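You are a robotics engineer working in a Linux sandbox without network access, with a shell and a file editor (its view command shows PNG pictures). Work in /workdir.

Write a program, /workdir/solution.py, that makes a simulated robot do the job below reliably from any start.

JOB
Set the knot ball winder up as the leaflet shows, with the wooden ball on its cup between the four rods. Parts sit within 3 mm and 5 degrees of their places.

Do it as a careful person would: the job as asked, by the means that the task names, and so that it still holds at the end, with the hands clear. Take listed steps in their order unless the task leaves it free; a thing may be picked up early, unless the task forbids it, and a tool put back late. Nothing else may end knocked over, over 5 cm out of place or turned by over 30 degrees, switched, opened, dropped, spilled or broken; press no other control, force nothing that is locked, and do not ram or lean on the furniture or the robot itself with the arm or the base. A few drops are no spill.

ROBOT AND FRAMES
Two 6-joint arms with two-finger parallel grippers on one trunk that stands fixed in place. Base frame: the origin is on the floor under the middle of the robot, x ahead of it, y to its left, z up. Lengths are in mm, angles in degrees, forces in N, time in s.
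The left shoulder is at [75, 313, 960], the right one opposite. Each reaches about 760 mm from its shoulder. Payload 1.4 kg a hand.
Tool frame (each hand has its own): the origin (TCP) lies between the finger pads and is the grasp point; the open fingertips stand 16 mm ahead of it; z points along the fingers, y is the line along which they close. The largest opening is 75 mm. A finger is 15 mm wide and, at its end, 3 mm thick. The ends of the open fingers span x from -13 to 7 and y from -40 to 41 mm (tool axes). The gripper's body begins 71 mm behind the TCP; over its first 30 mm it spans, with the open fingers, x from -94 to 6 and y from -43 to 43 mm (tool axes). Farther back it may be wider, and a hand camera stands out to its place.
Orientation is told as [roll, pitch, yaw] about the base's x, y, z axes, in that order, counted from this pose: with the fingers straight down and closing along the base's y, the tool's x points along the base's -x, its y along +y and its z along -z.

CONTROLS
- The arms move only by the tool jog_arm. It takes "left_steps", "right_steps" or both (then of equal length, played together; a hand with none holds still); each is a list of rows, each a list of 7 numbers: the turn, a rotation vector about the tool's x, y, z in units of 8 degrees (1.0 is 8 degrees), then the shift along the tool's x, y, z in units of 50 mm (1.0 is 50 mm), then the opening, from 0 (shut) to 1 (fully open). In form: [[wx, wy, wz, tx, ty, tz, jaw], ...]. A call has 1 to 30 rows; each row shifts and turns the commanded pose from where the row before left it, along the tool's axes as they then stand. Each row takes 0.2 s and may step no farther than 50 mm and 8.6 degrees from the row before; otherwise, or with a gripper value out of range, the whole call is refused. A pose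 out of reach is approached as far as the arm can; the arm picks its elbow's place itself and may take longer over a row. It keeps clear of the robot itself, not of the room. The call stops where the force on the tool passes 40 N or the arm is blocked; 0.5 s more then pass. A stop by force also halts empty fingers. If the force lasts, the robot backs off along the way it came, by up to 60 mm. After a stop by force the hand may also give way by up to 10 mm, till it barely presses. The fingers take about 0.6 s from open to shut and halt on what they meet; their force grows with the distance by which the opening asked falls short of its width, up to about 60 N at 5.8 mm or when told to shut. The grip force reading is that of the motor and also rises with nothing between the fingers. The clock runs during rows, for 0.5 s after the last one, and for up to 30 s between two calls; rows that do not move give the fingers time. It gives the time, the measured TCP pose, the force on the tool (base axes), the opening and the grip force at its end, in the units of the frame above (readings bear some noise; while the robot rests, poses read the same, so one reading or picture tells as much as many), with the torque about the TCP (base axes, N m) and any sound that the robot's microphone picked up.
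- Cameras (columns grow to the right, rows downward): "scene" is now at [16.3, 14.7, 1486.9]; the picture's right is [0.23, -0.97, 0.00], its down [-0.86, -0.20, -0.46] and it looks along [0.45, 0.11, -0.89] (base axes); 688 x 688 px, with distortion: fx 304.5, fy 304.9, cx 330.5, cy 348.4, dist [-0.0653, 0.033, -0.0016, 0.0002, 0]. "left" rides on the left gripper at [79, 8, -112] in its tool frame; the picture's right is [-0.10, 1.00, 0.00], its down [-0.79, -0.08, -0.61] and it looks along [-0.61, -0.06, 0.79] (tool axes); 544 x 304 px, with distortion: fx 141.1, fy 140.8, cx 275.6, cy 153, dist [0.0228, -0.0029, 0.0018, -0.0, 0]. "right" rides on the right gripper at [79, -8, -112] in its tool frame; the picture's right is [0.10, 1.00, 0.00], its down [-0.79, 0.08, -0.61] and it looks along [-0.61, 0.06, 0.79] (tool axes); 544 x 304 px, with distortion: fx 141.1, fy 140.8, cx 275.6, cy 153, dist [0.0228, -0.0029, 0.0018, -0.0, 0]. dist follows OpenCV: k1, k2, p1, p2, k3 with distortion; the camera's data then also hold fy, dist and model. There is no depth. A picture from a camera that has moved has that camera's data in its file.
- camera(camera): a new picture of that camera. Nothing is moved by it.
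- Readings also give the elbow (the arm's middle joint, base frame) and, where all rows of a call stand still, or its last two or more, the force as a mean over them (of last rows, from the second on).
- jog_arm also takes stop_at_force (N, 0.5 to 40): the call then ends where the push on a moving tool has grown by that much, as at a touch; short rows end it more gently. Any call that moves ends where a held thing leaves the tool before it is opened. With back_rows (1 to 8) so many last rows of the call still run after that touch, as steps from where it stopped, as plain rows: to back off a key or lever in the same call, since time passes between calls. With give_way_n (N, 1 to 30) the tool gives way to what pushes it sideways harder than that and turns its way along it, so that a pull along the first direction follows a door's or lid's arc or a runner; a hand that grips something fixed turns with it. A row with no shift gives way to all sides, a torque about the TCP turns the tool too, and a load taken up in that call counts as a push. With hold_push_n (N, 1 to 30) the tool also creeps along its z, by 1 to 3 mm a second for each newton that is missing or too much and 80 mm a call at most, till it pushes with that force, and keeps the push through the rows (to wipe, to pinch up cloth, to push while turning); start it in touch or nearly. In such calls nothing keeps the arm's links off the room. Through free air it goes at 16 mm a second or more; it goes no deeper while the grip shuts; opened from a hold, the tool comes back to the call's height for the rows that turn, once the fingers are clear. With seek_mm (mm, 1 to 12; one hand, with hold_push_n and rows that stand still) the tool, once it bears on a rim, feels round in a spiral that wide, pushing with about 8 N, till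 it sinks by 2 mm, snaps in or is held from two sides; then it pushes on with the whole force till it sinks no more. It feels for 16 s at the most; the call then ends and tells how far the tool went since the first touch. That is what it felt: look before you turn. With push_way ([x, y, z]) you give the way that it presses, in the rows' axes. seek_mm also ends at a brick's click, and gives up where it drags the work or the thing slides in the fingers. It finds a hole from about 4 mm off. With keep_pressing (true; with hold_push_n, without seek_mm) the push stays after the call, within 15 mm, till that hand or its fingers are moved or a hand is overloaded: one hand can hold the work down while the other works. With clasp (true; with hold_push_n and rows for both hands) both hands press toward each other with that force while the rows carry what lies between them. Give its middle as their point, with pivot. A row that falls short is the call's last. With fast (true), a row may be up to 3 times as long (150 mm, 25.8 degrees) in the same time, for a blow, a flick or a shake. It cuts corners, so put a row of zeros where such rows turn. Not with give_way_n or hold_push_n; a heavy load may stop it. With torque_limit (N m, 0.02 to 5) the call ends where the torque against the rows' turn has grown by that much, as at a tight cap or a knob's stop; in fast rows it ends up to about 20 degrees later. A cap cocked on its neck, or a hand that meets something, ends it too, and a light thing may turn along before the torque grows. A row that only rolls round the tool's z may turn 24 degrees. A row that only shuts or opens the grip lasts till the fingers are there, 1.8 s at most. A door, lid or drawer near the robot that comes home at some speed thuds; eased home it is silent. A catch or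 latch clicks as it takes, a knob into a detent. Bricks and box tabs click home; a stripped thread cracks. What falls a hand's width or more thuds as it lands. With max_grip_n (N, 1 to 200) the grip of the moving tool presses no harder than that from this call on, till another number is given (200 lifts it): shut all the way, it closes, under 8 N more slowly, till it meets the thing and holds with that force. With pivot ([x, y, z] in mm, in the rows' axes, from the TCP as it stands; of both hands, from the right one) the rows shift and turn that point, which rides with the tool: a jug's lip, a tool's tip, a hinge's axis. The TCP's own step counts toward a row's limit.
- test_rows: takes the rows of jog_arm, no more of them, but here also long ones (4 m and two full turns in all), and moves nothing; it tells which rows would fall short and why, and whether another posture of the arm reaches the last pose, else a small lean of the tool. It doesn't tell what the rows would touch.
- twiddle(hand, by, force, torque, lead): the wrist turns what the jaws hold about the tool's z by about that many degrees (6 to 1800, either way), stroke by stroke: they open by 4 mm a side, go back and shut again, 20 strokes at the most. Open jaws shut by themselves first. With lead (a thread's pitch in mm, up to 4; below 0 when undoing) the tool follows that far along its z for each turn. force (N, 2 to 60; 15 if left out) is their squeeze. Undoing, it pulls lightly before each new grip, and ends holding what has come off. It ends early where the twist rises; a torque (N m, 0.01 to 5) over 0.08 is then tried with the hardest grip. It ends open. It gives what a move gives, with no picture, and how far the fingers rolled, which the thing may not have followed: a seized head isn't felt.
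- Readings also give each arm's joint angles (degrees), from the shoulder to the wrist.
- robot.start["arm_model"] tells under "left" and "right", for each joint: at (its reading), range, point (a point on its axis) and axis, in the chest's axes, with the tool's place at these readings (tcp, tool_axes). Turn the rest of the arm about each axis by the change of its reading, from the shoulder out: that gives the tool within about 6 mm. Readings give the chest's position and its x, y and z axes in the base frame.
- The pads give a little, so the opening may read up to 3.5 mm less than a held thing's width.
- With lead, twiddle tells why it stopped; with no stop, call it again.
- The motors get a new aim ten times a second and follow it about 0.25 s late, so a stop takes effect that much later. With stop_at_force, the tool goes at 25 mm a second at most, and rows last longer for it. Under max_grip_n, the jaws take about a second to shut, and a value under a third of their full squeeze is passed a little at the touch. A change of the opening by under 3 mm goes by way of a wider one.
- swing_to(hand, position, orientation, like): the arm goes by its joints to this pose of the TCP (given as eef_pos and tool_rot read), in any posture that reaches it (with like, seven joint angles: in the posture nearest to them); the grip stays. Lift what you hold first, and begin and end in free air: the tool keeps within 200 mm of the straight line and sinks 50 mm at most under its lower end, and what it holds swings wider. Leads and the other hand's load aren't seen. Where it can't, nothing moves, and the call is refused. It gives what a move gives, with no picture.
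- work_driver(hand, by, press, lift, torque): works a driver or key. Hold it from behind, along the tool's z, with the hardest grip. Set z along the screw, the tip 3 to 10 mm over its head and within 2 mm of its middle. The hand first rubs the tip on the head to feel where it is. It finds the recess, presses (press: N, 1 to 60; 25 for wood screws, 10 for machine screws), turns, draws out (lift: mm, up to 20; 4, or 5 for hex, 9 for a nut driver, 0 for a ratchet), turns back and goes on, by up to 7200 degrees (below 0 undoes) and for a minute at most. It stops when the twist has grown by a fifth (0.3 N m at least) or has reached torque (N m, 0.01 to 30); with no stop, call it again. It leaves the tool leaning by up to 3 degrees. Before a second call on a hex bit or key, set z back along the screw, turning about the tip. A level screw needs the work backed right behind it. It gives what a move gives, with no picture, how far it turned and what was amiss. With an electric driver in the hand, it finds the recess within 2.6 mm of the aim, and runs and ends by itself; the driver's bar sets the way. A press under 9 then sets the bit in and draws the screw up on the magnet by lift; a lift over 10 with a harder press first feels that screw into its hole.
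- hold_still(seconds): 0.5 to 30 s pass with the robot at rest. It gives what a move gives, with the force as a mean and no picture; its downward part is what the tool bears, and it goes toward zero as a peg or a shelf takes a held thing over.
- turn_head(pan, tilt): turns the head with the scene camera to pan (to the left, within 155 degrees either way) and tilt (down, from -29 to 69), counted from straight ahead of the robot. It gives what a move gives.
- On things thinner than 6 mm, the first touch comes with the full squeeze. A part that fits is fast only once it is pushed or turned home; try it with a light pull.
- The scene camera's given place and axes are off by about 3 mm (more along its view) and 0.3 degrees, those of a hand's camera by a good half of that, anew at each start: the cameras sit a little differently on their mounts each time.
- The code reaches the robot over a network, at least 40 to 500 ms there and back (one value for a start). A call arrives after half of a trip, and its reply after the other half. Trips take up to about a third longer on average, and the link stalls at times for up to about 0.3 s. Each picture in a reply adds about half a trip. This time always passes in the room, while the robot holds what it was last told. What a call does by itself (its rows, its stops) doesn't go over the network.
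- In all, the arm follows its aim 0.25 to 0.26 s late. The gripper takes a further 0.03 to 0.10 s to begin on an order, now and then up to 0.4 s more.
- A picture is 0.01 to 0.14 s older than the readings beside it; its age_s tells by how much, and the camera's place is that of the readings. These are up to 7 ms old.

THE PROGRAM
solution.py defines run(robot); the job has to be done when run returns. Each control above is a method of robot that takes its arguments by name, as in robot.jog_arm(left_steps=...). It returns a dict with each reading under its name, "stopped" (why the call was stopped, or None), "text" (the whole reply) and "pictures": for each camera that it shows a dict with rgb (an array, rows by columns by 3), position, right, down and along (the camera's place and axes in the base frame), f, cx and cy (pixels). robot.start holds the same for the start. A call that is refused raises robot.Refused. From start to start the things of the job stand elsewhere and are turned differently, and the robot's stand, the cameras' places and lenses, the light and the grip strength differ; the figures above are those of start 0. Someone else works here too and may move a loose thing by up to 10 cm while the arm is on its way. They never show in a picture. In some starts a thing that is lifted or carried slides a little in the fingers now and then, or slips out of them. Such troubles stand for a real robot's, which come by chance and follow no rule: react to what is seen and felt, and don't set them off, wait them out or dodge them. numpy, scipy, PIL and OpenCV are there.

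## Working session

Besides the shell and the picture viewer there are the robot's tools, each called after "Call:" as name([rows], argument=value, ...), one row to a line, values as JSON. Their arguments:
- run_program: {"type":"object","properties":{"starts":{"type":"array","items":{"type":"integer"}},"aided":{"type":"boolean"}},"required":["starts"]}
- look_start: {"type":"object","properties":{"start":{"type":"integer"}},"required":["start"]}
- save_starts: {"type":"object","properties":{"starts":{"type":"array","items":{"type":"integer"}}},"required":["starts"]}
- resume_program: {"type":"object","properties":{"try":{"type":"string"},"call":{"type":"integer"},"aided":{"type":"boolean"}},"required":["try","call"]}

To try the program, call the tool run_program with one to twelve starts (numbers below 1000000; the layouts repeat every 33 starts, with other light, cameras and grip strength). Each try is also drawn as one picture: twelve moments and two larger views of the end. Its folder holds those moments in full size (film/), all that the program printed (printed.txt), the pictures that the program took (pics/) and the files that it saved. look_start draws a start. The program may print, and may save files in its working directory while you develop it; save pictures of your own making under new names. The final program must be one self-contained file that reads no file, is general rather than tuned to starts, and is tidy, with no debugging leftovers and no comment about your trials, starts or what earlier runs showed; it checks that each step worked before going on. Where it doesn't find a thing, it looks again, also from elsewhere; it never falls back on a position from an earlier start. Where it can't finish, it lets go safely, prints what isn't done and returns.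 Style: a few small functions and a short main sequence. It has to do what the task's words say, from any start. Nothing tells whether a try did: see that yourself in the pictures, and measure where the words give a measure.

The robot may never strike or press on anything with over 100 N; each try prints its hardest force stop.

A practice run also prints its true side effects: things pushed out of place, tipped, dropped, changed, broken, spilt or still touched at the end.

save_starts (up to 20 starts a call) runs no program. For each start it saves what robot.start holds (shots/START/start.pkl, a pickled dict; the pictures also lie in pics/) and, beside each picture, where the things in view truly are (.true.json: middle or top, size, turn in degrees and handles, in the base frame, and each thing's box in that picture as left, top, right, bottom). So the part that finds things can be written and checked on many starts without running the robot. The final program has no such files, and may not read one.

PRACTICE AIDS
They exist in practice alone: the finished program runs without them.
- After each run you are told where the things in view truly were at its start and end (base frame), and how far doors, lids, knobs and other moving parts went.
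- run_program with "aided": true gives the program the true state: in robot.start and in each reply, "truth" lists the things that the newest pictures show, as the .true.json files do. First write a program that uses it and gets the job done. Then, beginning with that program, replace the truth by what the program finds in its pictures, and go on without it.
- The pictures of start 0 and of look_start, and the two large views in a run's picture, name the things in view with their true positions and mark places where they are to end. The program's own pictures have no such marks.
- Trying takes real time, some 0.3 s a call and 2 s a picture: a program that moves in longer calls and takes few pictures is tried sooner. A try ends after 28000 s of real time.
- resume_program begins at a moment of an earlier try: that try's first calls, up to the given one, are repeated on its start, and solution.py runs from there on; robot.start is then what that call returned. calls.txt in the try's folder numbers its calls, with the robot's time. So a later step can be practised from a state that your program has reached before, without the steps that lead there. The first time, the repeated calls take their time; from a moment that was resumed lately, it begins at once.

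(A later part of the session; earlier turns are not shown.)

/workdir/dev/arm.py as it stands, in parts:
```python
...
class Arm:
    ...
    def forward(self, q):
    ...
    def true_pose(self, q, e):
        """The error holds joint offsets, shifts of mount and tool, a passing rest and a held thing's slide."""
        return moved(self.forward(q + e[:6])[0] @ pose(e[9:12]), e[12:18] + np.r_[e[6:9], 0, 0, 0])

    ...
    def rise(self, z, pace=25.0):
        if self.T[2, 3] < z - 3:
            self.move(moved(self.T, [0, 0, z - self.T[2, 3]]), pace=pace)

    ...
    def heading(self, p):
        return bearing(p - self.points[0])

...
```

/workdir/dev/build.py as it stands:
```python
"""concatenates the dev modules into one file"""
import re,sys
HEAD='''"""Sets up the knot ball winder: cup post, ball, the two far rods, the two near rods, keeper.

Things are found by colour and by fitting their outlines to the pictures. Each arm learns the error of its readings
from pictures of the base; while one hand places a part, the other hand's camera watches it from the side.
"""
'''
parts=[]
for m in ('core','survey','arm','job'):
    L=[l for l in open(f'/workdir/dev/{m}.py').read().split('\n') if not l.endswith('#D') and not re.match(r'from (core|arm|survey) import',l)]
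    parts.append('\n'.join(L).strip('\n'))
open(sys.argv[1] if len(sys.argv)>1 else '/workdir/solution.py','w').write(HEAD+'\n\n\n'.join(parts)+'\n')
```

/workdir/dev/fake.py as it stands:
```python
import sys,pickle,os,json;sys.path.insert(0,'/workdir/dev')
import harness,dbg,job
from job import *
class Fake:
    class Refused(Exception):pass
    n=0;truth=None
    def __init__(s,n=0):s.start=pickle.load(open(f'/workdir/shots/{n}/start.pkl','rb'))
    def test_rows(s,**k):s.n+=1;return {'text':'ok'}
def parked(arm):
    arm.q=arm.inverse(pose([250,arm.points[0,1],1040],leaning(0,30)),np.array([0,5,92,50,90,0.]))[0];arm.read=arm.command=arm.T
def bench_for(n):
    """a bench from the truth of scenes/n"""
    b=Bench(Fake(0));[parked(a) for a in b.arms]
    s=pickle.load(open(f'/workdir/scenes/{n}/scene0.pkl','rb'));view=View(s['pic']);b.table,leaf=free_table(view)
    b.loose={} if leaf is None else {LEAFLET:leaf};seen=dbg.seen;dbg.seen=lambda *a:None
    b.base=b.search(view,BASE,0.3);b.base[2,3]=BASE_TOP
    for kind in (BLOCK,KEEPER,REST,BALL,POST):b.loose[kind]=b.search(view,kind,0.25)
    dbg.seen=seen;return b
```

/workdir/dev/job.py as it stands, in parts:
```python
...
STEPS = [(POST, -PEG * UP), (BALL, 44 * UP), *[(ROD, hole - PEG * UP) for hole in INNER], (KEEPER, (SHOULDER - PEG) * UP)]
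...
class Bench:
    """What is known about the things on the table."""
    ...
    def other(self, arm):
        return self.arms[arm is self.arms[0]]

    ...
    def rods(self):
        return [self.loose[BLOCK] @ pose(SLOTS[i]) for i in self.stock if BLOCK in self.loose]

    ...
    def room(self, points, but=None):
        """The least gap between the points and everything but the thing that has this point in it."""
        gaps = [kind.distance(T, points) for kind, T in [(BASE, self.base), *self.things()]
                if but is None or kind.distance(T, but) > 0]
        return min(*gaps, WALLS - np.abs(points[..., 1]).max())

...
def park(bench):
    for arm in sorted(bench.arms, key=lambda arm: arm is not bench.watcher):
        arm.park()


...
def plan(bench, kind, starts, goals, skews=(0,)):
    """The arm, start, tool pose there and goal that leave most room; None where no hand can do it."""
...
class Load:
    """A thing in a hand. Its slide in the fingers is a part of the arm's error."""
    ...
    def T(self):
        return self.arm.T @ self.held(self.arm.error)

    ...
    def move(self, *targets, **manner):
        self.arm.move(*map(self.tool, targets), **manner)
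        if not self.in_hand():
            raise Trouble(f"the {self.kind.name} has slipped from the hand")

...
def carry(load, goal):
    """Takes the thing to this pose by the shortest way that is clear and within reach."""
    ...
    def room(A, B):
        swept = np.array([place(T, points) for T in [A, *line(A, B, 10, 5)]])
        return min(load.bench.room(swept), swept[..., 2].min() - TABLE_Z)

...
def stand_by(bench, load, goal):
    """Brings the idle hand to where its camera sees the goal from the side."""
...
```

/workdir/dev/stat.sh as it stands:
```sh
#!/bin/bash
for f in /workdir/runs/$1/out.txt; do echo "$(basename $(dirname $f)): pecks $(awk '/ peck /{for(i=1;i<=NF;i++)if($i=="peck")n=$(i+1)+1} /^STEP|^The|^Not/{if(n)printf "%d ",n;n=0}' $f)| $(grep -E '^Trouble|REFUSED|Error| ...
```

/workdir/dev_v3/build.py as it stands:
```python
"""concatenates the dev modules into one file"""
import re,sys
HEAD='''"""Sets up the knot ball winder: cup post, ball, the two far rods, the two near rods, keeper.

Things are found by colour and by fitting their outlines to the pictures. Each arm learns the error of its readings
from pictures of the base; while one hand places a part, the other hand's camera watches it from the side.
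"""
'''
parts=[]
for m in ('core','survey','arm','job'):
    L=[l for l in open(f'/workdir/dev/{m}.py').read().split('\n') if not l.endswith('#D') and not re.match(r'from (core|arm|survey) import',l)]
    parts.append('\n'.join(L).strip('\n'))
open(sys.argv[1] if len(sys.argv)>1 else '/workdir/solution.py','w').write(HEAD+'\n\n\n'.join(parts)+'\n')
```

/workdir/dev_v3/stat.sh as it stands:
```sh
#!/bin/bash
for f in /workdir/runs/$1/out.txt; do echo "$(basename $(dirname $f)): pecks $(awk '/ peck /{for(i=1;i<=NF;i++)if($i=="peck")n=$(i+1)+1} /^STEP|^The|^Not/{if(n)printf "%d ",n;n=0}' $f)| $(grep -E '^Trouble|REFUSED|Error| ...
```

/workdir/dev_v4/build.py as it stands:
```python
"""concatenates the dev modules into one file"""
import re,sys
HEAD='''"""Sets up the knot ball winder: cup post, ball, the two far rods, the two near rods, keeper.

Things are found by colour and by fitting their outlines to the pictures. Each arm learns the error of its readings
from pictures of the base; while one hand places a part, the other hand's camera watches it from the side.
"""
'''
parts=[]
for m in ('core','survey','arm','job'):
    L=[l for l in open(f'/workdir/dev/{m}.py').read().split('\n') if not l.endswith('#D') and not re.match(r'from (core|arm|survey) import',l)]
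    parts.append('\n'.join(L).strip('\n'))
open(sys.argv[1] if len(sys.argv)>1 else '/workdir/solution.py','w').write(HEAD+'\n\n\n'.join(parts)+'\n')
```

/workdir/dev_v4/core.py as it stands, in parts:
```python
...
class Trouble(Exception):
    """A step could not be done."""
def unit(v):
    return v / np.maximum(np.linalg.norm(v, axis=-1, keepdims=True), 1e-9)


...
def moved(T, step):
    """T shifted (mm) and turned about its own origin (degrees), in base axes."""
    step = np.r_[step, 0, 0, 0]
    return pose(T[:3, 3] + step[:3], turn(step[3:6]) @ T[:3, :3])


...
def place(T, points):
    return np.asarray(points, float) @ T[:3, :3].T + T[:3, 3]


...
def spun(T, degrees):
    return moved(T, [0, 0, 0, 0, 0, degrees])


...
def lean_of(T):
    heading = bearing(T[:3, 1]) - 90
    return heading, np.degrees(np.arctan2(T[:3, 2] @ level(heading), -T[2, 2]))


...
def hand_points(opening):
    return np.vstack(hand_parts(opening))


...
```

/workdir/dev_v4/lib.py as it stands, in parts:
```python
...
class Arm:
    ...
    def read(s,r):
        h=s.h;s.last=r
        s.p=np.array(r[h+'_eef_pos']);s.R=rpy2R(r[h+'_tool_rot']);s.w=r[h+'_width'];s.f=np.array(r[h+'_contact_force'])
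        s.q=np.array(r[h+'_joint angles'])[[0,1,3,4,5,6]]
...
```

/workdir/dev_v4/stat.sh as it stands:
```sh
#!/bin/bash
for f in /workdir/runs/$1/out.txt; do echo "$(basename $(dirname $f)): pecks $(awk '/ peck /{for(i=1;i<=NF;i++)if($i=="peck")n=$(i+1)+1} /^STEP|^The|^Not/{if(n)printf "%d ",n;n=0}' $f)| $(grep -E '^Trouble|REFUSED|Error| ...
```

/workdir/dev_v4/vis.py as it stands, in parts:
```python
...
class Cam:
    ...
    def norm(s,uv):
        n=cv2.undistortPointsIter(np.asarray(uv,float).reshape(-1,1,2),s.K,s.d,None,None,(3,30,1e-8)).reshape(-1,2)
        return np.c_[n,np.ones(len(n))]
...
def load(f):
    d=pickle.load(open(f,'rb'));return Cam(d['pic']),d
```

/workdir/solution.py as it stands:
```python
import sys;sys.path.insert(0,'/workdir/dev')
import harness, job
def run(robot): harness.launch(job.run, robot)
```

Call:
run_program(starts=[4012,4013,4014,4015,4016,4017,4018,4019,4020,4021,4022,4023], aided=true)

```text
start 4012: the program ran to its end; ended at 524 s after 460 calls; force stops 0; side effects: none; picture: runs/036_start4012/film.png
truly, at the start (base frame, mm): winding rod middle [496.0, 118.0, 805.0], turned -84.0 degrees; winding rod middle [501.0, 71.0, 805.0], turned -84.0 degrees; winding rod middle [448.0, 113.0, 805.0], turned -84.0 degrees; winding rod middle [453.0, 66.0, 805.0], turned -84.0 degrees; cup post middle [502.0, 180.0, 761.0], turned -110.0 degrees; wooden ball middle [474.0, -344.0, 759.0], turned 152.0 degrees; keeper plate middle [420.0, -197.0, 753.0], turned 111.0 degrees; rod block middle [451.0, 89.0, 751.0], turned -84.0 degrees; ball rest middle [555.0, -235.0, 746.0], turned -90.0 degrees
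truly, at the end (base frame, mm): winding rod middle [477.0, -68.0, 805.0], turned -102.0 degrees; winding rod middle [477.0, -103.0, 805.0], turned -93.0 degrees; winding rod middle [513.0, -67.0, 805.0], turned -109.0 degrees; winding rod middle [513.0, -103.0, 805.0], turned -147.0 degrees; cup post middle [495.0, -85.0, 768.0], turned -119.0 degrees; wooden ball middle [495.0, -85.0, 806.0], turned -168.0 degrees; keeper plate middle [495.0, -85.0, 861.0], turned 91.0 degrees; rod block middle [449.0, 88.0, 751.0], turned -84.0 degrees; ball rest middle [555.0, -235.0, 746.0], turned -90.0 degrees
real 715s cpu 89s

start 4013: the program ran to its end; ended at 467 s after 371 calls; force stops 0; side effects: none; picture: runs/036_start4013/film.png
truly, at the start (base frame, mm): winding rod middle [347.0, 202.0, 805.0], turned -90.0 degrees; winding rod middle [347.0, 154.0, 805.0], turned -90.0 degrees; winding rod middle [299.0, 202.0, 805.0], turned -90.0 degrees; winding rod middle [299.0, 154.0, 805.0], turned -90.0 degrees; cup post middle [430.0, 330.0, 761.0], turned -31.0 degrees; wooden ball middle [453.0, -70.0, 759.0], turned 159.0 degrees; keeper plate middle [371.0, -280.0, 753.0], turned -69.0 degrees; rod block middle [299.0, 178.0, 751.0], turned -90.0 degrees; ball rest middle [405.0, -135.0, 746.0], turned -90.0 degrees; leaflet middle [629.0, 115.0, 873.0], turned -83.0 degrees
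truly, at the end (base frame, mm): winding rod middle [327.0, 33.0, 805.0], turned -107.0 degrees; winding rod middle [327.0, -3.0, 805.0], turned -103.0 degrees; winding rod middle [363.0, -3.0, 805.0], turned -107.0 degrees; winding rod middle [363.0, 33.0, 805.0], turned -100.0 degrees; cup post middle [345.0, 15.0, 768.0], turned -81.0 degrees; wooden ball middle [345.0, 15.0, 806.0], turned 179.0 degrees; keeper plate middle [345.0, 15.0, 861.0], turned -1.0 degrees; rod block middle [299.0, 178.0, 751.0], turned -90.0 degrees; ball rest middle [405.0, -135.0, 746.0], turned -90.0 degrees
real 663s cpu 90s

start 4014: the program ran to its end; ended at 481 s after 345 calls; force stops 0; side effects: none; picture: runs/036_start4014/film.png
truly, at the start (base frame, mm): winding rod middle [522.0, 180.0, 805.0], turned -68.0 degrees; winding rod middle [540.0, 136.0, 805.0], turned -68.0 degrees; winding rod middle [478.0, 162.0, 805.0], turned -68.0 degrees; winding rod middle [496.0, 117.0, 805.0], turned -68.0 degrees; cup post middle [562.0, 31.0, 761.0], turned 81.0 degrees; wooden ball middle [553.0, -23.0, 759.0], turned -82.0 degrees; keeper plate middle [333.0, -113.0, 753.0], turned 159.0 degrees; cord end fuser plug middle [330.0, 603.0, 830.0], turned 180.0 degrees; ball rest middle [455.0, -135.0, 746.0], turned -90.0 degrees; cord end fuser cord middle [329.0, 691.0, 760.0]; fuser plunger middle [180.0, 850.0, 886.0], slid to -0.0 (shut 0.0, open 22.0); rod block middle [487.0, 139.0, 751.0], turned -68.0 degrees; cord end fuser middle [250.0, 850.0, 813.0], turned 180.0 degrees
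truly, at the end (base frame, mm): winding rod middle [377.0, -3.0, 805.0], turned -150.0 degrees; winding rod middle [377.0, 33.0, 805.0], turned -92.0 degrees; winding rod middle [413.0, -3.0, 805.0], turned -100.0 degrees; winding rod middle [413.0, 33.0, 805.0], turned -41.0 degrees; cup post middle [395.0, 15.0, 768.0], turned 60.0 degrees; wooden ball middle [395.0, 15.0, 806.0], turned -73.0 degrees; keeper plate middle [395.0, 15.0, 861.0], turned 180.0 degrees; ball rest middle [455.0, -135.0, 746.0], turned -90.0 degrees; rod block middle [486.0, 139.0, 751.0], turned -68.0 degrees
truly, parts that move: fuser plunger slides from 0 (shut) to 22 (open) mm: -0 at the start, -0 to -0 on the way, -0 at the end
real 708s cpu 110s

start 4015: the program ran to its end; ended at 542 s after 384 calls; force stops 0; side effects: none; picture: runs/036_start4015/film.png
truly, at the start (base frame, mm): winding rod middle [504.0, 178.0, 805.0], turned -103.0 degrees; winding rod middle [494.0, 131.0, 805.0], turned -103.0 degrees; winding rod middle [457.0, 189.0, 805.0], turned -103.0 degrees; winding rod middle [447.0, 142.0, 805.0], turned -103.0 degrees; cup post middle [518.0, 74.0, 761.0], turned -27.0 degrees; wooden ball middle [494.0, -15.0, 759.0], turned 105.0 degrees; keeper plate middle [413.0, -257.0, 753.0], turned 37.0 degrees; ball rest middle [455.0, -135.0, 746.0], turned -90.0 degrees; rod block middle [452.0, 165.0, 751.0], turned -103.0 degrees; leaflet middle [658.0, 101.0, 873.0], turned -91.0 degrees
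truly, at the end (base frame, mm): winding rod middle [377.0, 33.0, 805.0], turned -130.0 degrees; winding rod middle [377.0, -3.0, 805.0], turned -89.0 degrees; winding rod middle [413.0, -3.0, 805.0], turned -130.0 degrees; winding rod middle [413.0, 33.0, 805.0], turned -70.0 degrees; cup post middle [395.0, 15.0, 768.0], turned -87.0 degrees; wooden ball middle [395.0, 15.0, 806.0], turned 125.0 degrees; keeper plate middle [395.0, 15.0, 861.0], turned 90.0 degrees; rod block middle [451.0, 165.0, 751.0], turned -103.0 degrees; ball rest middle [455.0, -135.0, 746.0], turned -90.0 degrees
real 665s cpu 92s

start 4016: the program ran to its end; ended at 416 s after 366 calls; force stops 0; side effects: none; picture: runs/036_start4016/film.png
truly, at the start (base frame, mm): winding rod middle [524.0, 190.0, 805.0], turned -87.0 degrees; winding rod middle [526.0, 142.0, 805.0], turned -87.0 degrees; winding rod middle [476.0, 187.0, 805.0], turned -87.0 degrees; winding rod middle [478.0, 139.0, 805.0], turned -87.0 degrees; cup post middle [331.0, 233.0, 761.0], turned 168.0 degrees; wooden ball middle [529.0, -193.0, 759.0], turned 114.0 degrees; keeper plate middle [330.0, -184.0, 753.0], turned 30.0 degrees; ball rest middle [455.0, -135.0, 746.0], turned -90.0 degrees; rod block middle [477.0, 163.0, 751.0], turned -87.0 degrees; leaflet middle [675.0, 25.0, 873.0], turned -91.0 degrees
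truly, at the end (base frame, mm): winding rod middle [377.0, -3.0, 805.0], turned -169.0 degrees; winding rod middle [377.0, 33.0, 805.0], turned -110.0 degrees; winding rod middle [413.0, -3.0, 805.0], turned -111.0 degrees; winding rod middle [413.0, 33.0, 805.0], turned -60.0 degrees; cup post middle [395.0, 15.0, 768.0], turned 138.0 degrees; wooden ball middle [395.0, 15.0, 806.0], turned 142.0 degrees; keeper plate middle [395.0, 15.0, 861.0], turned 90.0 degrees; rod block middle [476.0, 163.0, 751.0], turned -88.0 degrees; ball rest middle [455.0, -135.0, 746.0], turned -90.0 degrees
real 641s cpu 105s

start 4017: the program ran to its end; ended at 447 s after 349 calls; force stops 0; side effects: none; picture: runs/036_start4017/film.png
truly, at the start (base frame, mm): winding rod middle [368.0, 165.0, 805.0], turned -87.0 degrees; winding rod middle [371.0, 117.0, 805.0], turned -87.0 degrees; winding rod middle [320.0, 162.0, 805.0], turned -87.0 degrees; winding rod middle [323.0, 115.0, 805.0], turned -87.0 degrees; cup post middle [435.0, 123.0, 761.0], turned -132.0 degrees; wooden ball middle [447.0, -253.0, 759.0], turned 43.0 degrees; keeper plate middle [309.0, -175.0, 753.0], turned -6.0 degrees; rod block middle [321.0, 139.0, 751.0], turned -87.0 degrees; ball rest middle [405.0, -185.0, 746.0], turned -90.0 degrees; leaflet middle [638.0, 13.0, 873.0], turned -99.0 degrees
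truly, at the end (base frame, mm): winding rod middle [327.0, -17.0, 805.0], turned -110.0 degrees; winding rod middle [327.0, -53.0, 805.0], turned -101.0 degrees; winding rod middle [363.0, -53.0, 805.0], turned -121.0 degrees; winding rod middle [363.0, -17.0, 805.0], turned -100.0 degrees; cup post middle [345.0, -35.0, 768.0], turned -145.0 degrees; wooden ball middle [345.0, -35.0, 806.0], turned 73.0 degrees; keeper plate middle [345.0, -35.0, 861.0], turned 0.0 degrees; rod block middle [320.0, 138.0, 751.0], turned -87.0 degrees; cord end fuser plug middle [280.0, 553.0, 830.0], turned 180.0 degrees; ball rest middle [405.0, -185.0, 746.0], turned -90.0 degrees; cord end fuser cord middle [279.0, 641.0, 760.0]
real 624s cpu 88s

start 4018: the program ran to its end; ended at 484 s after 425 calls; force stops 0; side effects: none; picture: runs/036_start4018/film.png
truly, at the start (base frame, mm): winding rod middle [477.0, 193.0, 805.0], turned -76.0 degrees; winding rod middle [488.0, 146.0, 805.0], turned -76.0 degrees; winding rod middle [430.0, 181.0, 805.0], turned -76.0 degrees; winding rod middle [442.0, 135.0, 805.0], turned -76.0 degrees; cup post middle [518.0, 255.0, 761.0], turned -104.0 degrees; wooden ball middle [498.0, -287.0, 759.0], turned -150.0 degrees; keeper plate middle [378.0, -176.0, 753.0], turned -1.0 degrees; cord end fuser plug middle [380.0, 553.0, 830.0], turned 180.0 degrees; cord end fuser cord middle [379.0, 641.0, 760.0]; fuser plunger middle [230.0, 800.0, 886.0], slid to -0.0 (shut 0.0, open 22.0); cord end fuser middle [300.0, 800.0, 813.0], turned 180.0 degrees; fuser power key middle [375.0, 830.0, 792.0], slid to -0.0 (shut 0.0, open 2.0); rod block middle [436.0, 158.0, 751.0], turned -76.0 degrees; ball rest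 middle [505.0, -185.0, 746.0], turned -90.0 degrees; blue zip pull middle [288.0, 915.0, 754.0], turned -175.0 degrees; leaflet middle [698.0, -99.0, 873.0], turned -75.0 degrees
truly, at the end (base frame, mm): winding rod middle [427.0, -17.0, 805.0], turned -100.0 degrees; winding rod middle [427.0, -53.0, 805.0], turned -80.0 degrees; winding rod middle [463.0, -53.0, 805.0], turned -100.0 degrees; winding rod middle [463.0, -17.0, 805.0], turned -103.0 degrees; cup post middle [445.0, -35.0, 768.0], turned -134.0 degrees; wooden ball middle [445.0, -35.0, 806.0], turned -119.0 degrees; keeper plate middle [445.0, -35.0, 861.0], turned -1.0 degrees; rod block middle [436.0, 157.0, 751.0], turned -76.0 degrees; ball rest middle [505.0, -185.0, 746.0], turned -90.0 degrees
truly, parts that move: fuser plunger slides from 0 (shut) to 22 (open) mm: -0 at the start, -0 to -0 on the way, -0 at the end; fuser power key slides from 0 (shut) to 2 (open) mm: -0 at the start, -0 to -0 on the way, -0 at the end
real 665s cpu 86s

start 4019: the program ran to its end; ended at 514 s after 433 calls; force stops 0; side effects: none; picture: runs/036_start4019/film.png
truly, at the start (base frame, mm): winding rod middle [558.0, 126.0, 805.0], turned -107.0 degrees; winding rod middle [543.0, 80.0, 805.0], turned -107.0 degrees; winding rod middle [512.0, 140.0, 805.0], turned -107.0 degrees; winding rod middle [497.0, 94.0, 805.0], turned -107.0 degrees; cup post middle [553.0, -26.0, 761.0], turned -26.0 degrees; wooden ball middle [557.0, -143.0, 767.0], turned -61.0 degrees; keeper plate middle [476.0, -367.0, 753.0], turned 159.0 degrees; cord end fuser plug middle [380.0, 503.0, 830.0], turned 180.0 degrees; cord end fuser cord middle [379.0, 591.0, 760.0]; fuser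 plunger middle [230.0, 750.0, 886.0], slid to -0.0 (shut 0.0, open 22.0); cord end fuser middle [300.0, 750.0, 813.0], turned 180.0 degrees; fuser power key middle [375.0, 780.0, 792.0], slid to -0.0 (shut 0.0, open 2.0); ball rest middle [557.0, -143.0, 746.0], turned -61.0 degrees; rod block middle [505.0, 117.0, 751.0], turned -107.0 degrees
truly, at the end (base frame, mm): winding rod middle [427.0, -67.0, 805.0], turned -140.0 degrees; winding rod middle [427.0, -103.0, 805.0], turned -101.0 degrees; winding rod middle [463.0, -103.0, 805.0], turned -140.0 degrees; winding rod middle [463.0, -67.0, 805.0], turned -140.0 degrees; cup post middle [445.0, -85.0, 768.0], turned -26.0 degrees; wooden ball middle [445.0, -85.0, 806.0], turned -53.0 degrees; keeper plate middle [445.0, -85.0, 861.0], turned -180.0 degrees; cord end fuser cord middle [379.0, 591.0, 760.0]; rod block middle [504.0, 117.0, 751.0], turned -107.0 degrees
truly, parts that move: fuser plunger slides from 0 (shut) to 22 (open) mm: -0 at the start, -0 to -0 on the way, -0 at the end; fuser power key slides from 0 (shut) to 2 (open) mm: -0 at the start, -0 to -0 on the way, -0 at the end
real 698s cpu 115s

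start 4020: the program ran to its end; ended at 483 s after 424 calls; force stops 0; side effects: none; picture: runs/036_start4020/film.png
truly, at the start (base frame, mm): winding rod middle [476.0, 181.0, 805.0], turned -95.0 degrees; winding rod middle [472.0, 133.0, 805.0], turned -95.0 degrees; winding rod middle [428.0, 185.0, 805.0], turned -95.0 degrees; winding rod middle [424.0, 137.0, 805.0], turned -95.0 degrees; cup post middle [399.0, 313.0, 761.0], turned -157.0 degrees; wooden ball middle [485.0, -113.0, 767.0], turned -112.0 degrees; keeper plate middle [587.0, 116.0, 753.0], turned 180.0 degrees; rod block middle [426.0, 161.0, 751.0], turned -95.0 degrees; ball rest middle [485.0, -113.0, 746.0], turned -112.0 degrees; cord end fuser cord middle [379.0, 691.0, 760.0]
truly, at the end (base frame, mm): winding rod middle [427.0, 33.0, 805.0], turned -120.0 degrees; winding rod middle [427.0, -3.0, 805.0], turned -101.0 degrees; winding rod middle [463.0, -3.0, 805.0], turned -121.0 degrees; winding rod middle [463.0, 33.0, 805.0], turned -121.0 degrees; wooden ball middle [445.0, 15.0, 806.0], turned -93.0 degrees; keeper plate middle [446.0, 15.0, 861.0], turned 180.0 degrees; rod block middle [426.0, 160.0, 751.0], turned -95.0 degrees; ball rest middle [485.0, -113.0, 746.0], turned -112.0 degrees
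real 689s cpu 91s

start 4021: the program ran to its end; ended at 439 s after 427 calls; force stops 0; side effects: none; picture: runs/036_start4021/film.png
truly, at the start (base frame, mm): winding rod middle [478.0, 157.0, 805.0], turned -84.0 degrees; winding rod middle [483.0, 109.0, 805.0], turned -84.0 degrees; winding rod middle [430.0, 152.0, 805.0], turned -84.0 degrees; winding rod middle [435.0, 104.0, 805.0], turned -84.0 degrees; cup post middle [493.0, 253.0, 761.0], turned 44.0 degrees; wooden ball middle [407.0, -263.0, 759.0], turned -51.0 degrees; keeper plate middle [334.0, -179.0, 753.0], turned 86.0 degrees; cord end fuser plug middle [330.0, 553.0, 830.0], turned 180.0 degrees; ball rest middle [455.0, -185.0, 746.0], turned -90.0 degrees; cord end fuser cord middle [329.0, 641.0, 760.0]; rod block middle [433.0, 128.0, 751.0], turned -84.0 degrees; fuser plunger middle [180.0, 800.0, 886.0], slid to -0.0 (shut 0.0, open 22.0); cord end fuser middle [250.0, 800.0, 813.0], turned -180.0 degrees; fuser power key middle [325.0, 830.0, 792.0], slid to -0.0 (shut 0.0, open 2.0); leaflet middle [721.0, -18.0, 873.0], turned -88.0 degrees
truly, at the end (base frame, mm): winding rod middle [377.0, -17.0, 805.0], turned -111.0 degrees; winding rod middle [377.0, -53.0, 805.0], turned -80.0 degrees; winding rod middle [413.0, -53.0, 805.0], turned -111.0 degrees; winding rod middle [413.0, -17.0, 805.0], turned -109.0 degrees; cup post middle [395.0, -35.0, 768.0], turned 17.0 degrees; wooden ball middle [395.0, -35.0, 806.0], turned -22.0 degrees; keeper plate middle [395.0, -35.0, 861.0], turned 90.0 degrees; ball rest middle [455.0, -185.0, 746.0], turned -90.0 degrees; rod block middle [430.0, 123.0, 751.0], turned -86.0 degrees
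truly, parts that move: fuser plunger slides from 0 (shut) to 22 (open) mm: -0 at the start, -0 to -0 on the way, -0 at the end; fuser power key slides from 0 (shut) to 2 (open) mm: -0 at the start, -0 to -0 on the way, -0 at the end
real 646s cpu 95s

start 4022: the program ran to its end; ended at 491 s after 639 calls; force stops 0; side effects: none; picture: runs/036_start4022/film.png
truly, at the start (base frame, mm): winding rod middle [545.0, 217.0, 805.0], turned -68.0 degrees; winding rod middle [563.0, 172.0, 805.0], turned -68.0 degrees; winding rod middle [501.0, 199.0, 805.0], turned -68.0 degrees; winding rod middle [519.0, 154.0, 805.0], turned -68.0 degrees; cup post middle [459.0, 65.0, 761.0], turned -31.0 degrees; wooden ball middle [522.0, -250.0, 759.0], turned -177.0 degrees; keeper plate middle [673.0, 19.0, 753.0], turned -72.0 degrees; cord end fuser plug middle [480.0, 553.0, 830.0], turned 180.0 degrees; fuser plunger middle [330.0, 800.0, 886.0], slid to -0.0 (shut 0.0, open 22.0); cord end fuser cord middle [479.0, 641.0, 760.0]; ball rest middle [605.0, -185.0, 746.0], turned -90.0 degrees; cord end fuser middle [400.0, 800.0, 813.0], turned -180.0 degrees; rod block middle [510.0, 176.0, 751.0], turned -68.0 degrees
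truly, at the end (base frame, mm): winding rod middle [527.0, -53.0, 805.0], turned -70.0 degrees; winding rod middle [527.0, -17.0, 805.0], turned -81.0 degrees; winding rod middle [563.0, -53.0, 805.0], turned -100.0 degrees; winding rod middle [563.0, -17.0, 805.0], turned -51.0 degrees; cup post middle [545.0, -35.0, 768.0], turned -45.0 degrees; wooden ball middle [545.0, -35.0, 806.0], turned -157.0 degrees; keeper plate middle [545.0, -35.0, 861.0], turned -91.0 degrees; rod block middle [508.0, 177.0, 751.0], turned -68.0 degrees
truly, parts that move: fuser plunger slides from 0 (shut) to 22 (open) mm: -0 at the start, -0 to -0 on the way, -0 at the end
real 715s cpu 101s

start 4023: the program ran to its end; ended at 428 s after 387 calls; force stops 0; side effects: none; picture: runs/036_start4023/film.png
truly, at the start (base frame, mm): winding rod middle [500.0, 124.0, 805.0], turned -123.0 degrees; winding rod middle [474.0, 84.0, 805.0], turned -123.0 degrees; winding rod middle [460.0, 150.0, 805.0], turned -123.0 degrees; winding rod middle [434.0, 109.0, 805.0], turned -123.0 degrees; cup post middle [514.0, 4.0, 761.0], turned -6.0 degrees; wooden ball middle [455.0, -272.0, 759.0], turned 129.0 degrees; keeper plate middle [391.0, -180.0, 753.0], turned 76.0 degrees; cord end fuser plug middle [380.0, 553.0, 830.0], turned 180.0 degrees; ball rest middle [505.0, -185.0, 746.0], turned -90.0 degrees; cord end fuser cord middle [379.0, 641.0, 760.0]; rod block middle [447.0, 130.0, 751.0], turned -123.0 degrees; fuser plunger middle [230.0, 800.0, 886.0], slid to -0.0 (shut 0.0, open 22.0); cord end fuser middle [300.0, 800.0, 813.0], turned 180.0 degrees; leaflet middle [694.0, 11.0, 873.0], turned -80.0 degrees; fuser power key middle [375.0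, 830.0, 792.0], slid to -0.0 (shut 0.0, open 2.0)
truly, at the end (base frame, mm): winding rod middle [427.0, -17.0, 805.0], turned -140.0 degrees; winding rod middle [463.0, -17.0, 805.0], turned -150.0 degrees; winding rod middle [427.0, -53.0, 805.0], turned -124.0 degrees; winding rod middle [463.0, -53.0, 805.0], turned -140.0 degrees; cup post middle [445.0, -35.0, 768.0], turned 23.0 degrees; wooden ball middle [445.0, -35.0, 806.0], turned 160.0 degrees; keeper plate middle [445.0, -35.0, 861.0], turned 89.0 degrees; rod block middle [446.0, 129.0, 751.0], turned -123.0 degrees; ball rest middle [505.0, -185.0, 746.0], turned -90.0 degrees
truly, parts that move: fuser plunger slides from 0 (shut) to 22 (open) mm: -0 at the start, -0 to -0 on the way, -0 at the end; fuser power key slides from 0 (shut) to 2 (open) mm: -0 at the start, -0 to -0 on the way, -0 at the end
real 625s cpu 87s
```

```bash
cd /workdir; dev/stat.sh '036_*' | cut -c1-300; grep -h "out of reach\|REFUSED\|thud\|sound" runs/036_*/out.txt | cut -c1-160 | head -20
```

```text
036_start4012: pecks 1 3 1 1 1 1 | 
036_start4013: pecks 1 1 1 1 1 1 | 
036_start4014: pecks 1 1 1 1 1 2 | 
036_start4015: pecks 1 4 1 1 1 3 | 
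036_start4016: pecks 1 1 1 1 1 3 | 
036_start4017: pecks 1 1 1 1 1 1 | 
036_start4018: pecks 2 1 1 1 1 2 | 
036_start4019: pecks 1 2 2 1 1 2 | 
036_start4020: pecks 1 2 1 2 1 1 | 
036_start4021: pecks 1 3 1 1 1 3 | 
036_start4022: pecks 1 1 1 2 2 1 | Trouble: the keeper isn't where it was;
036_start4023: pecks 1 1 1 1 1 2 | 
```

```bash
cd /workdir/dev; cp ../solution.py /tmp/stub_now.py; python3 build.py ../fallback_036.py; cp -r ../dev ../dev_v5; cat > lay.py <<'E'
"""dumps the perceived layouts"""
from fake import *
L={}
for n in range(31):
    b=bench_for(n);L[n]=dict(base=b.base,table=b.table,**{k.name:T for k,T in b.loose.items()})
    print(n,b.base[:2,3].round(),*[f'{k.name[:5]}{(T[:2,3]-b.base[:2,3]).round()}' for k,T in b.loose.items() if T is not None],flush=True)
pickle.dump(L,open('/workdir/layouts.pkl','wb'))
E
python3 lay.py
```

```text
0 [503.  18.] leafl[ 299. -130.] rod b[ 24. 195.] keepe[ -35. -172.] ball [  61. -152.] ball[  54. -103.] cup p[-41.  72.]
1 [498. -85.] leafl[346.  34.] rod b[ -2. 129.] keepe[ -82. -112.] ball [  61. -150.] ball[ -70. -210.] cup p[ 50. 234.]
2 [449. -33.] leafl[333. 108.] rod b[ 77. 161.] keepe[ -79. -143.] ball [  60. -151.] ball[  52. -102.] cup p[-90. 137.]
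3 [398.  17.] leafl[ 331. -100.] rod b[ 65. 182.] keepe[132.  54.] ball [  60. -151.] ball[128. -69.] cup p[-59. 122.]
4 [395.  67.] leafl[361.  43.] rod b[-37. 206.] keepe[ -16. -261.] ball [  70. -152.] ball[ 74. -90.] cup p[-102.  110.]
5 [404. -38.] leafl[354. -20.] rod b[-18. 171.] keepe[153. -59.] ball [  60. -151.] ball[ -62. -203.] cup p[108.  66.]
6 [495. -84.] leafl[349. -24.] rod b[-27. 195.] keepe[ -12. -280.] ball [ -71. -122.] ball[ -66. -121.] cup p[152. 248.]
7 [395.  20.] leafl[345. -42.] rod b[ 81. 161.] keepe[  13. -272.] ball [  60. -150.] ball[104. -97.] cup p[-43. 210.]
8 [445. -32.] leafl[380.   4.] rod b[ -4. 202.] keepe[ -40. -246.] ball [  60. -152.] ball[ -23. -146.] cup p[145.  19.]
9 [497.  16.] leafl[323. -17.] rod b[ -2. 194.] keepe[  42. -250.] ball [  60. -152.] ball[ 55. -80.] cup p[ 99. 107.]
10 [500.  17.] leafl[354. 139.] rod b[-20. 201.] keepe[ -96. -258.] ball [  61. -152.] ball[151. -24.] cup p[123.  65.]
11 [554. -35.] leafl[311. -18.] rod b[-11. 204.] keepe[ -56. -122.] ball [  61. -151.] ball[  -6. -207.] cup p[-24. 111.]
12 [447. -31.] leafl[358.   6.] rod b[ 37. 169.] keepe[ -27. -145.] ball [  92. -161.] ball[  95. -162.] cup p[-89. 182.]
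13 [446. -35.] leafl[348. -23.] rod b[ 13. 205.] keepe[  35. -146.] ball [ -59. -205.] ball[ -52. -205.] cup p[ 50. -70.]
14 [448. -84.] leafl[360.  -3.] rod b[ 61. 179.] keepe[  18. -297.] ball [  60. -151.] ball[120. -91.] cup p[ -63. -110.]
15 [294.  19.] leafl[365. -67.] rod b[-35. 154.] keepe[101. -67.] ball [  61. -151.] ball[  -2. -251.] cup p[ 47. 325.]
16 [400.  13.] leafl[348. -26.] rod b[-18. 182.] keepe[  69. -230.] ball [  60. -153.] ball[ 98. -90.] cup p[99. 45.]
17 [400.  14.] leafl[343.  39.] rod b[ 93. 178.] keepe[  38. -275.] ball [  52. -152.] ball[ 120. -137.] cup p[-38. 156.]
18 [391.  12.] leafl[352.  44.] rod b[  4. 160.] keepe[ -23. -200.] ball [  60. -150.] ball[ 165. -103.] cup p[120.  39.]
19 [497. -81.] leafl[312. -29.] rod b[-45. 175.] keepe[ -75. -113.] ball [  59. -150.] ball[ -21. -260.] cup p[  7. 265.]
20 [347.  15.] leafl[330. 104.] rod b[-46. 164.] keepe[  25. -296.] ball [  59. -151.] ball[108. -86.] cup p[ 87. 316.]
21 [393.  17.] leafl[358.  28.] rod b[ 91. 123.] keepe[ -62. -128.] ball [  58. -149.] ball[156. -38.] cup p[165.  15.]
22 [393.  22.] leafl[308.  87.] rod b[ 57. 151.] keepe[  17. -274.] ball [  60. -152.] ball[108. -30.] cup p[125.  59.]
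23 [395.  19.] leafl[324.  10.] rod b[ 81. 149.] keepe[ -65. -200.] ball [  60. -151.] ball[ 135. -208.] cup p[-65. 218.]
24 [351. -32.] leafl[338.  44.] rod b[-25. 173.] keepe[ -35. -140.] ball [  61. -150.] ball[  97. -217.] cup p[ 89. 158.]
25 [449. -36.] leafl[298. -55.] rod b[-10. 193.] keepe[ -68. -141.] ball [  61. -151.] ball[  57. -257.] cup p[ 73. 291.]
26 [446. -85.] leafl[362. -25.] rod b[ 59. 202.] keepe[  31. -282.] ball [109. -60.] ball[113. -59.] cup p[107.  59.]
27 [448.  11.] leafl[371.  32.] rod b[-20. 148.] keepe[143. 102.] ball [  39. -129.] ball[  41. -130.] cup p[-47. 301.]
28 [401. -34.] leafl[369.  -4.] rod b[ 38. 165.] keepe[ -62. -145.] ball [  60. -153.] ball[  10. -231.] cup p[101. 292.]
29 [549. -33.] leafl[345. -21.] rod b[-36. 212.] keepe[130.  55.] ball [  60. -151.] ball[ -22. -216.] cup p[-87. 100.]
30 [442. -34.] leafl[289.  28.] rod b[  1. 164.] keepe[ -54. -144.] ball [  60. -150.] ball[  10. -237.] cup p[68. 39.]
```

```bash
cd /workdir/dev && cat > tjob.py <<'E'
"""offline: whole job on recombined layouts.  tjob.py first last"""
from fake import *
import time,io,contextlib,collections,arm as A
L=pickle.load(open('/workdir/layouts.pkl','rb'));KINDS=(LEAFLET,BLOCK,REST,KEEPER,POST,BALL)
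LOG=[];NOTE=[]
dbg.planned=lambda kind,cost,arm,tool,end:LOG.append(f'{kind.name[:3]} {arm.hand[0]}{cost:.0f}:'+'>'.join(f'{(lean_of(T)[0]-arm.heading(T[:3,3])+180)%360-180:.0f}/{lean_of(T)[1]:.0f}' for T in (tool,end)))
def go(arm,*targets,**k):
    path=arm.path(targets,12,4);f=sys._getframe(1).f_code.co_name
    if f in('park','rise','stand_by','approach'):
        pts=np.array([place(arm.true_pose(q,arm.error),hand_points(20 if f=='stand_by' else 40)) for q in path[3:]])
        if len(pts) and f!='rise':
            r=B.room(pts)
            if r<3:NOTE.append(f'{f} room {r:.0f}')
            o=B.other(arm);g=cKDTree(place(o.T,hand_points(40))).query(pts.reshape(-1,3))[0].min()
            if g<12:NOTE.append(f'{f} hands {g:.0f}')
    arm.q=path[-1];arm.read=arm.command=arm.forward(arm.q)[0];arm.width=20;arm.parked=False
Arm.move=go
def swing(arm,T):NOTE.append('swing');parked(arm)
Arm.swing=swing;Arm.jog=lambda *a:None
def approach(arm,tool):arm.move(moved(tool,[0,0,max(CLEAR_Z-tool[2,3],60)]))
def layout(seed):
    rng=np.random.default_rng(seed);b=Bench(Fake(0));[parked(a) for a in b.arms]
    for a in b.arms:a.error[:12]=rng.standard_normal(12)*A.ERROR_SIGMA[:12]*0.8;a.calibrated=True;a.parked=True
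    l=L[rng.integers(31)];b.base=l['base'];b.table=l['table'];b.loose={LEAFLET:l['leaflet']}
    for kind in KINDS[1:]:
        for _ in range(200):
            o=L[rng.integers(31)];T=moved(o[kind.name],b.base[:3,3]-o['base'][:3,3]+rng.normal(0,[12,12,0]))
            if kind is BALL:T[2,3]=759
            if kind in(KEEPER,POST):T=spun(T,rng.uniform(0,360))
            if kind is BLOCK:T=spun(T,rng.normal(0,8))
            if b.room(place(T,kind.cloud))>18 and T[0,3]<690 and abs(T[1,3])<385:break
        b.loose[kind]=T
    return b
def whole(b):
    for step,(kind,offset) in enumerate(STEPS):
        park(b);starts=b.rods() if kind is ROD else [b.loose[kind]]
        goals=[spun(b.goal(step),y) for y in range(0,360,90 if kind is KEEPER else 10)]
        way=plan(b,kind,starts,goals)
        if not way:raise Trouble(f'no plan {kind.name} {step} at {starts[0][:2,3].round()}')
        arm,start,tool,goal=way;approach(arm,tool);arm.move(tool);b.load=load=Load(b,arm,kind,start)
        if kind is ROD:b.stock.remove(np.linalg.norm(SLOTS-place(np.linalg.inv(b.loose[BLOCK]),start[:3,3]),axis=1).argmin())
        else:del b.loose[kind]
        load.move(moved(load.T,(50 if kind is ROD else 40)*UP));outward=b.base[:3,:3]@unit(offset*[1,1,0])
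        carry(load,moved(goal,22*outward+UP*(25 if kind is BALL else 40)));b.watcher=None;stand_by(b,load,goal)
        if b.watcher is None:NOTE.append(f'no watcher {step}')
        load.move(moved(goal,np.r_[20*UP,5*np.cross(UP,outward)]),moved(goal,-6*UP));b.load=None;b.placed[step]=kind,goal;arm.rise(arm.T[2,3]+35)
    park(b)
if __name__=='__main__':
  C=collections.Counter()
  for seed in range(int(sys.argv[1]),int(sys.argv[2])):
    B=layout(seed);LOG.clear();NOTE.clear();t=time.time();where=' '.join(f'{k.name[-4:]}{T[:2,3].round()}' for k,T in B.loose.items() if k is not LEAFLET)
    try:
        with contextlib.redirect_stdout(io.StringIO()):whole(B);r='ok'
    except Trouble as e:r=str(e)
    C[r[:14]]+=1;worst=max(LOG,key=lambda s:float(s[5:].split(':')[0]),default='')
    if r!='ok' or NOTE or float(worst[5:].split(':')[0])>25 or os.environ.get('V'):print(seed,r,NOTE,worst,'base',B.base[:2,3].round(),where,f'{time.time()-t:.0f}s',flush=True)
  print(C)
E
V=1 timeout 500 python3 tjob.py 0 4
```

```text
0 ok [] kee r7:-28/25>7/25 base [395.  20.] lock[352. 186.] rest[ 443. -133.] eper[ 427. -273.] post[529.  98.] ball[564.  20.] 19s
1 ok [] rod l7:2/35>47/35 base [395.  19.] lock[336. 228.] rest[ 454. -108.] eper[ 337. -101.] post[500.  80.] ball[ 400. -222.] 22s
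2 ok [] rod l8:4/35>-56/35 base [442. -34.] lock[449. 185.] rest[ 512. -183.] eper[ 393. -178.] post[553.  -8.] ball[ 592. -264.] 24s
3 ok [] rod r8:-4/40>-17/40 base [498. -85.] lock[485.  86.] rest[ 547. -239.] eper[ 444. -211.] post[585.   2.] ball[ 600. -128.] 26s
Counter({'ok': 4})
```

```bash
cd /workdir/dev && export OMP_NUM_THREADS=1 OPENBLAS_NUM_THREADS=1; (python3 tjob.py 4 54 > /tmp/ja.txt 2>&1 & python3 tjob.py 54 104 > /tmp/jb.txt 2>&1; wait); cat /tmp/ja.txt /tmp/jb.txt | cut -c1-230
```

```text
Still running in the background as job /tmp/bash_jobs.1000/dbad928903e6 (pid 11196).
```

```bash
sleep 60; cat /tmp/ja.txt /tmp/jb.txt | cut -c1-230
```

```text
Counter({'ok': 50})
88 ok [] kee l28:12/55>-36/55 base [549. -33.] lock[516. 133.] rest[ 489. -166.] eper[673.  31.] post[654. 132.] ball[670. -66.] 24s
Counter({'ok': 50})
```

```bash
cd /workdir; python3 dev/build.py && wc solution.py && (python3 -m pyflakes solution.py 2>&1 | head; grep -n "print(\|dbg\|#" solution.py; awk 'length>120' solution.py | wc -l; awk 'length>130{print FILENAME":"NR": "length}' solution.py)
python3 - <<'E'
import ast,re,collections
s=open('/workdir/solution.py').read();t=ast.parse(s)
names=collections.Counter(re.findall(r'[A-Za-z_]\w*',s))
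for n in ast.walk(t):
    if isinstance(n,(ast.FunctionDef,ast.ClassDef)) and names[n.name]<2:print('unused def',n.name)
    if isinstance(n,ast.Name) and isinstance(n.ctx,ast.Store) and names[n.id]<2:print('unused name',n.id)
    if isinstance(n,ast.Attribute) and isinstance(n.ctx,ast.Store) and len(re.findall(r'\.'+n.attr+r'\b',s))<2:print('unused attr',n.attr)
    if isinstance(n,ast.FunctionDef):
        src=ast.get_source_segment(s,n)
        for a in n.args.args:
            if len(re.findall(r'\b'+a.arg+r'\b',src))<2 and a.arg!='self':print('unused arg',n.name,a.arg)
        for m in ast.walk(n):
            if isinstance(m,ast.Name) and isinstance(m.ctx,ast.Store) and m.id!='_' and len(re.findall(r'\b'+m.id+r'\b',src))<2:print('unused local',n.name,m.id)
F=[(n.end_lineno-n.lineno+1,n.name) for n in ast.walk(t) if isinstance(n,ast.FunctionDef)]
print(len(F),sorted(F)[::-1][:12])
E
```

```text
 1323  8006 60442 solution.py
python3.13: No module named pyflakes
165:# Outlines are rows of a point, its tangent, the outward direction and the sign of the contrast.
1126:        # Held up neither at the rim nor at the bottom, it has slid in the fingers.
1318:            print("Trouble:", trouble)
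1323:    print("Not in place: " + ", ".join(missing) if missing else "The winder is set up.")
17
solution.py:233: 131
solution.py:297: 132
solution.py:1068: 132
solution.py:1232: 136
unused local stand_by rest
unused def run
145 [(30, 'turned'), (27, 'stand_by'), (26, 'pick_up'), (24, 'snap'), (22, 'run'), (22, 'insert'), (20, 'back_off'), (19, 'outline'), (18, 'plan'), (18, 'do_step'), (18, 'carry'), (15, 'take_stock')]
```

```bash
cd /workdir && awk 'length>120{print NR": "$0}' solution.py; python3 - <<'E'
import ast
t=ast.parse(open('/workdir/solution.py').read())
print([f'{n.name}:{n.end_lineno-n.lineno+1}' for n in ast.walk(t) if isinstance(n,(ast.FunctionDef,ast.ClassDef)) and not ast.get_docstring(n) and n.end_lineno-n.lineno>=3])
E
```

```text
233:     rims = np.array([np.r_[c, m, n, angle] for c, m, n in zip(corners[1:], normals, normals[1:]) if m[0] * n[1] - m[1] * n[0] > 0.3
243:             return np.c_[r[:, None] * out + z[:, None] * UP, tangent, lift[:, :1] * out + lift[:, 1:] * UP, sign + 0 * r]
295:         self.rests, self.tint, self.patch, self.grip, self.size_doubt, self.plain = rests, tint, patch, grip, size_doubt, plain
297:         self.shells = [np.vstack([np.sign(out) * [x, y, 0] + r * out + z * UP for z in np.linspace(z0, z1, 2 + int(z1 - z0) // 25)])
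340:             rests=resting(0) + resting(4, ROUND, 79), tint=(-0.5, 0.15, 0.6), patch=(29, 10, 0), grip=(38, 22), size_doubt=8)
343: KEEPER = Kind("keeper", [(28, 28, 0, 0, 8), (0, 0, 8, 8, 26)], keeper_outline, (RED, GREY), 0.06, rests=resting(0, SQUARE),
440: GRID = np.dstack([*np.meshgrid(np.arange(140, 860, 2.0), np.arange(-460, 460, 2.0), indexing="ij"), np.zeros((360, 460))])
636:         """Straight lines through true poses; each joint's aim leads it by its friction, which it can learn in free air."""
718: STEPS = [(POST, -PEG * UP), (BALL, 44 * UP), *[(ROD, hole - PEG * UP) for hole in INNER], (KEEPER, (SHOULDER - PEG) * UP)]
752:             slots = [shifted(standing_rod_outline, eye, slot) if i in self.stock else ring(slot * [1, 1, 0], 4.45, 10, 1)
810:                             lambda e: view.T @ np.linalg.inv(arm.true_pose(arm.q, e) @ view.mount) @ bench.base, 0.5).good
868:         leans = [(bearing(T[:3, 2]) + flip + skew, tilt) for flip in (0, 180) for skew in skews for tilt in range(-27, 50, 3)]
903:     at_goal = remembered(lambda arm, tool: strain(bench, arm, tool, kind.grip[1] + 10, inside[0] if kind is not ROD else None))
911:                     options += [(cost + at_goal(arm, end), arm, start, tool, goal, end) for goal, end in zip(goals, ends)]
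1068:     busy = cKDTree(np.vstack([place(T, hand_points(load.kind.grip[1] + 10)) for T in (holder, load.arm.T, moved(holder, 50 * UP))]))
1171:     """Places on the table that are apart from each other; first those with room, close to a shoulder and to this point."""
1232:         bench.stock = [i for i, slot in enumerate(SLOTS) if shows(bench, views, ROD, bench.loose[BLOCK] @ pose(slot), i in bench.stock)]
['pose:4', 'View:47', 'sample:4', 'ring:5', 'edge:4', 'keeper_outline:5', 'largest_hull:4', 'let_go:6', 'put_down:4', 'views_around:8', 'run:22', '__init__:9', 'pixels:10', 'outline:19', '__init__:8', '__init__:13', 'forward:9', 'inverse:10', 'joints_for:6', 'take:9', 'jog:10', 'path:9', 'can_follow:7', 'swing:4', 'look:6', '__init__:6', 'outline:6', 'search:7', 'answer:5', '__init__:4', 'move:4', 'rows:4', 'stocked:4']
```

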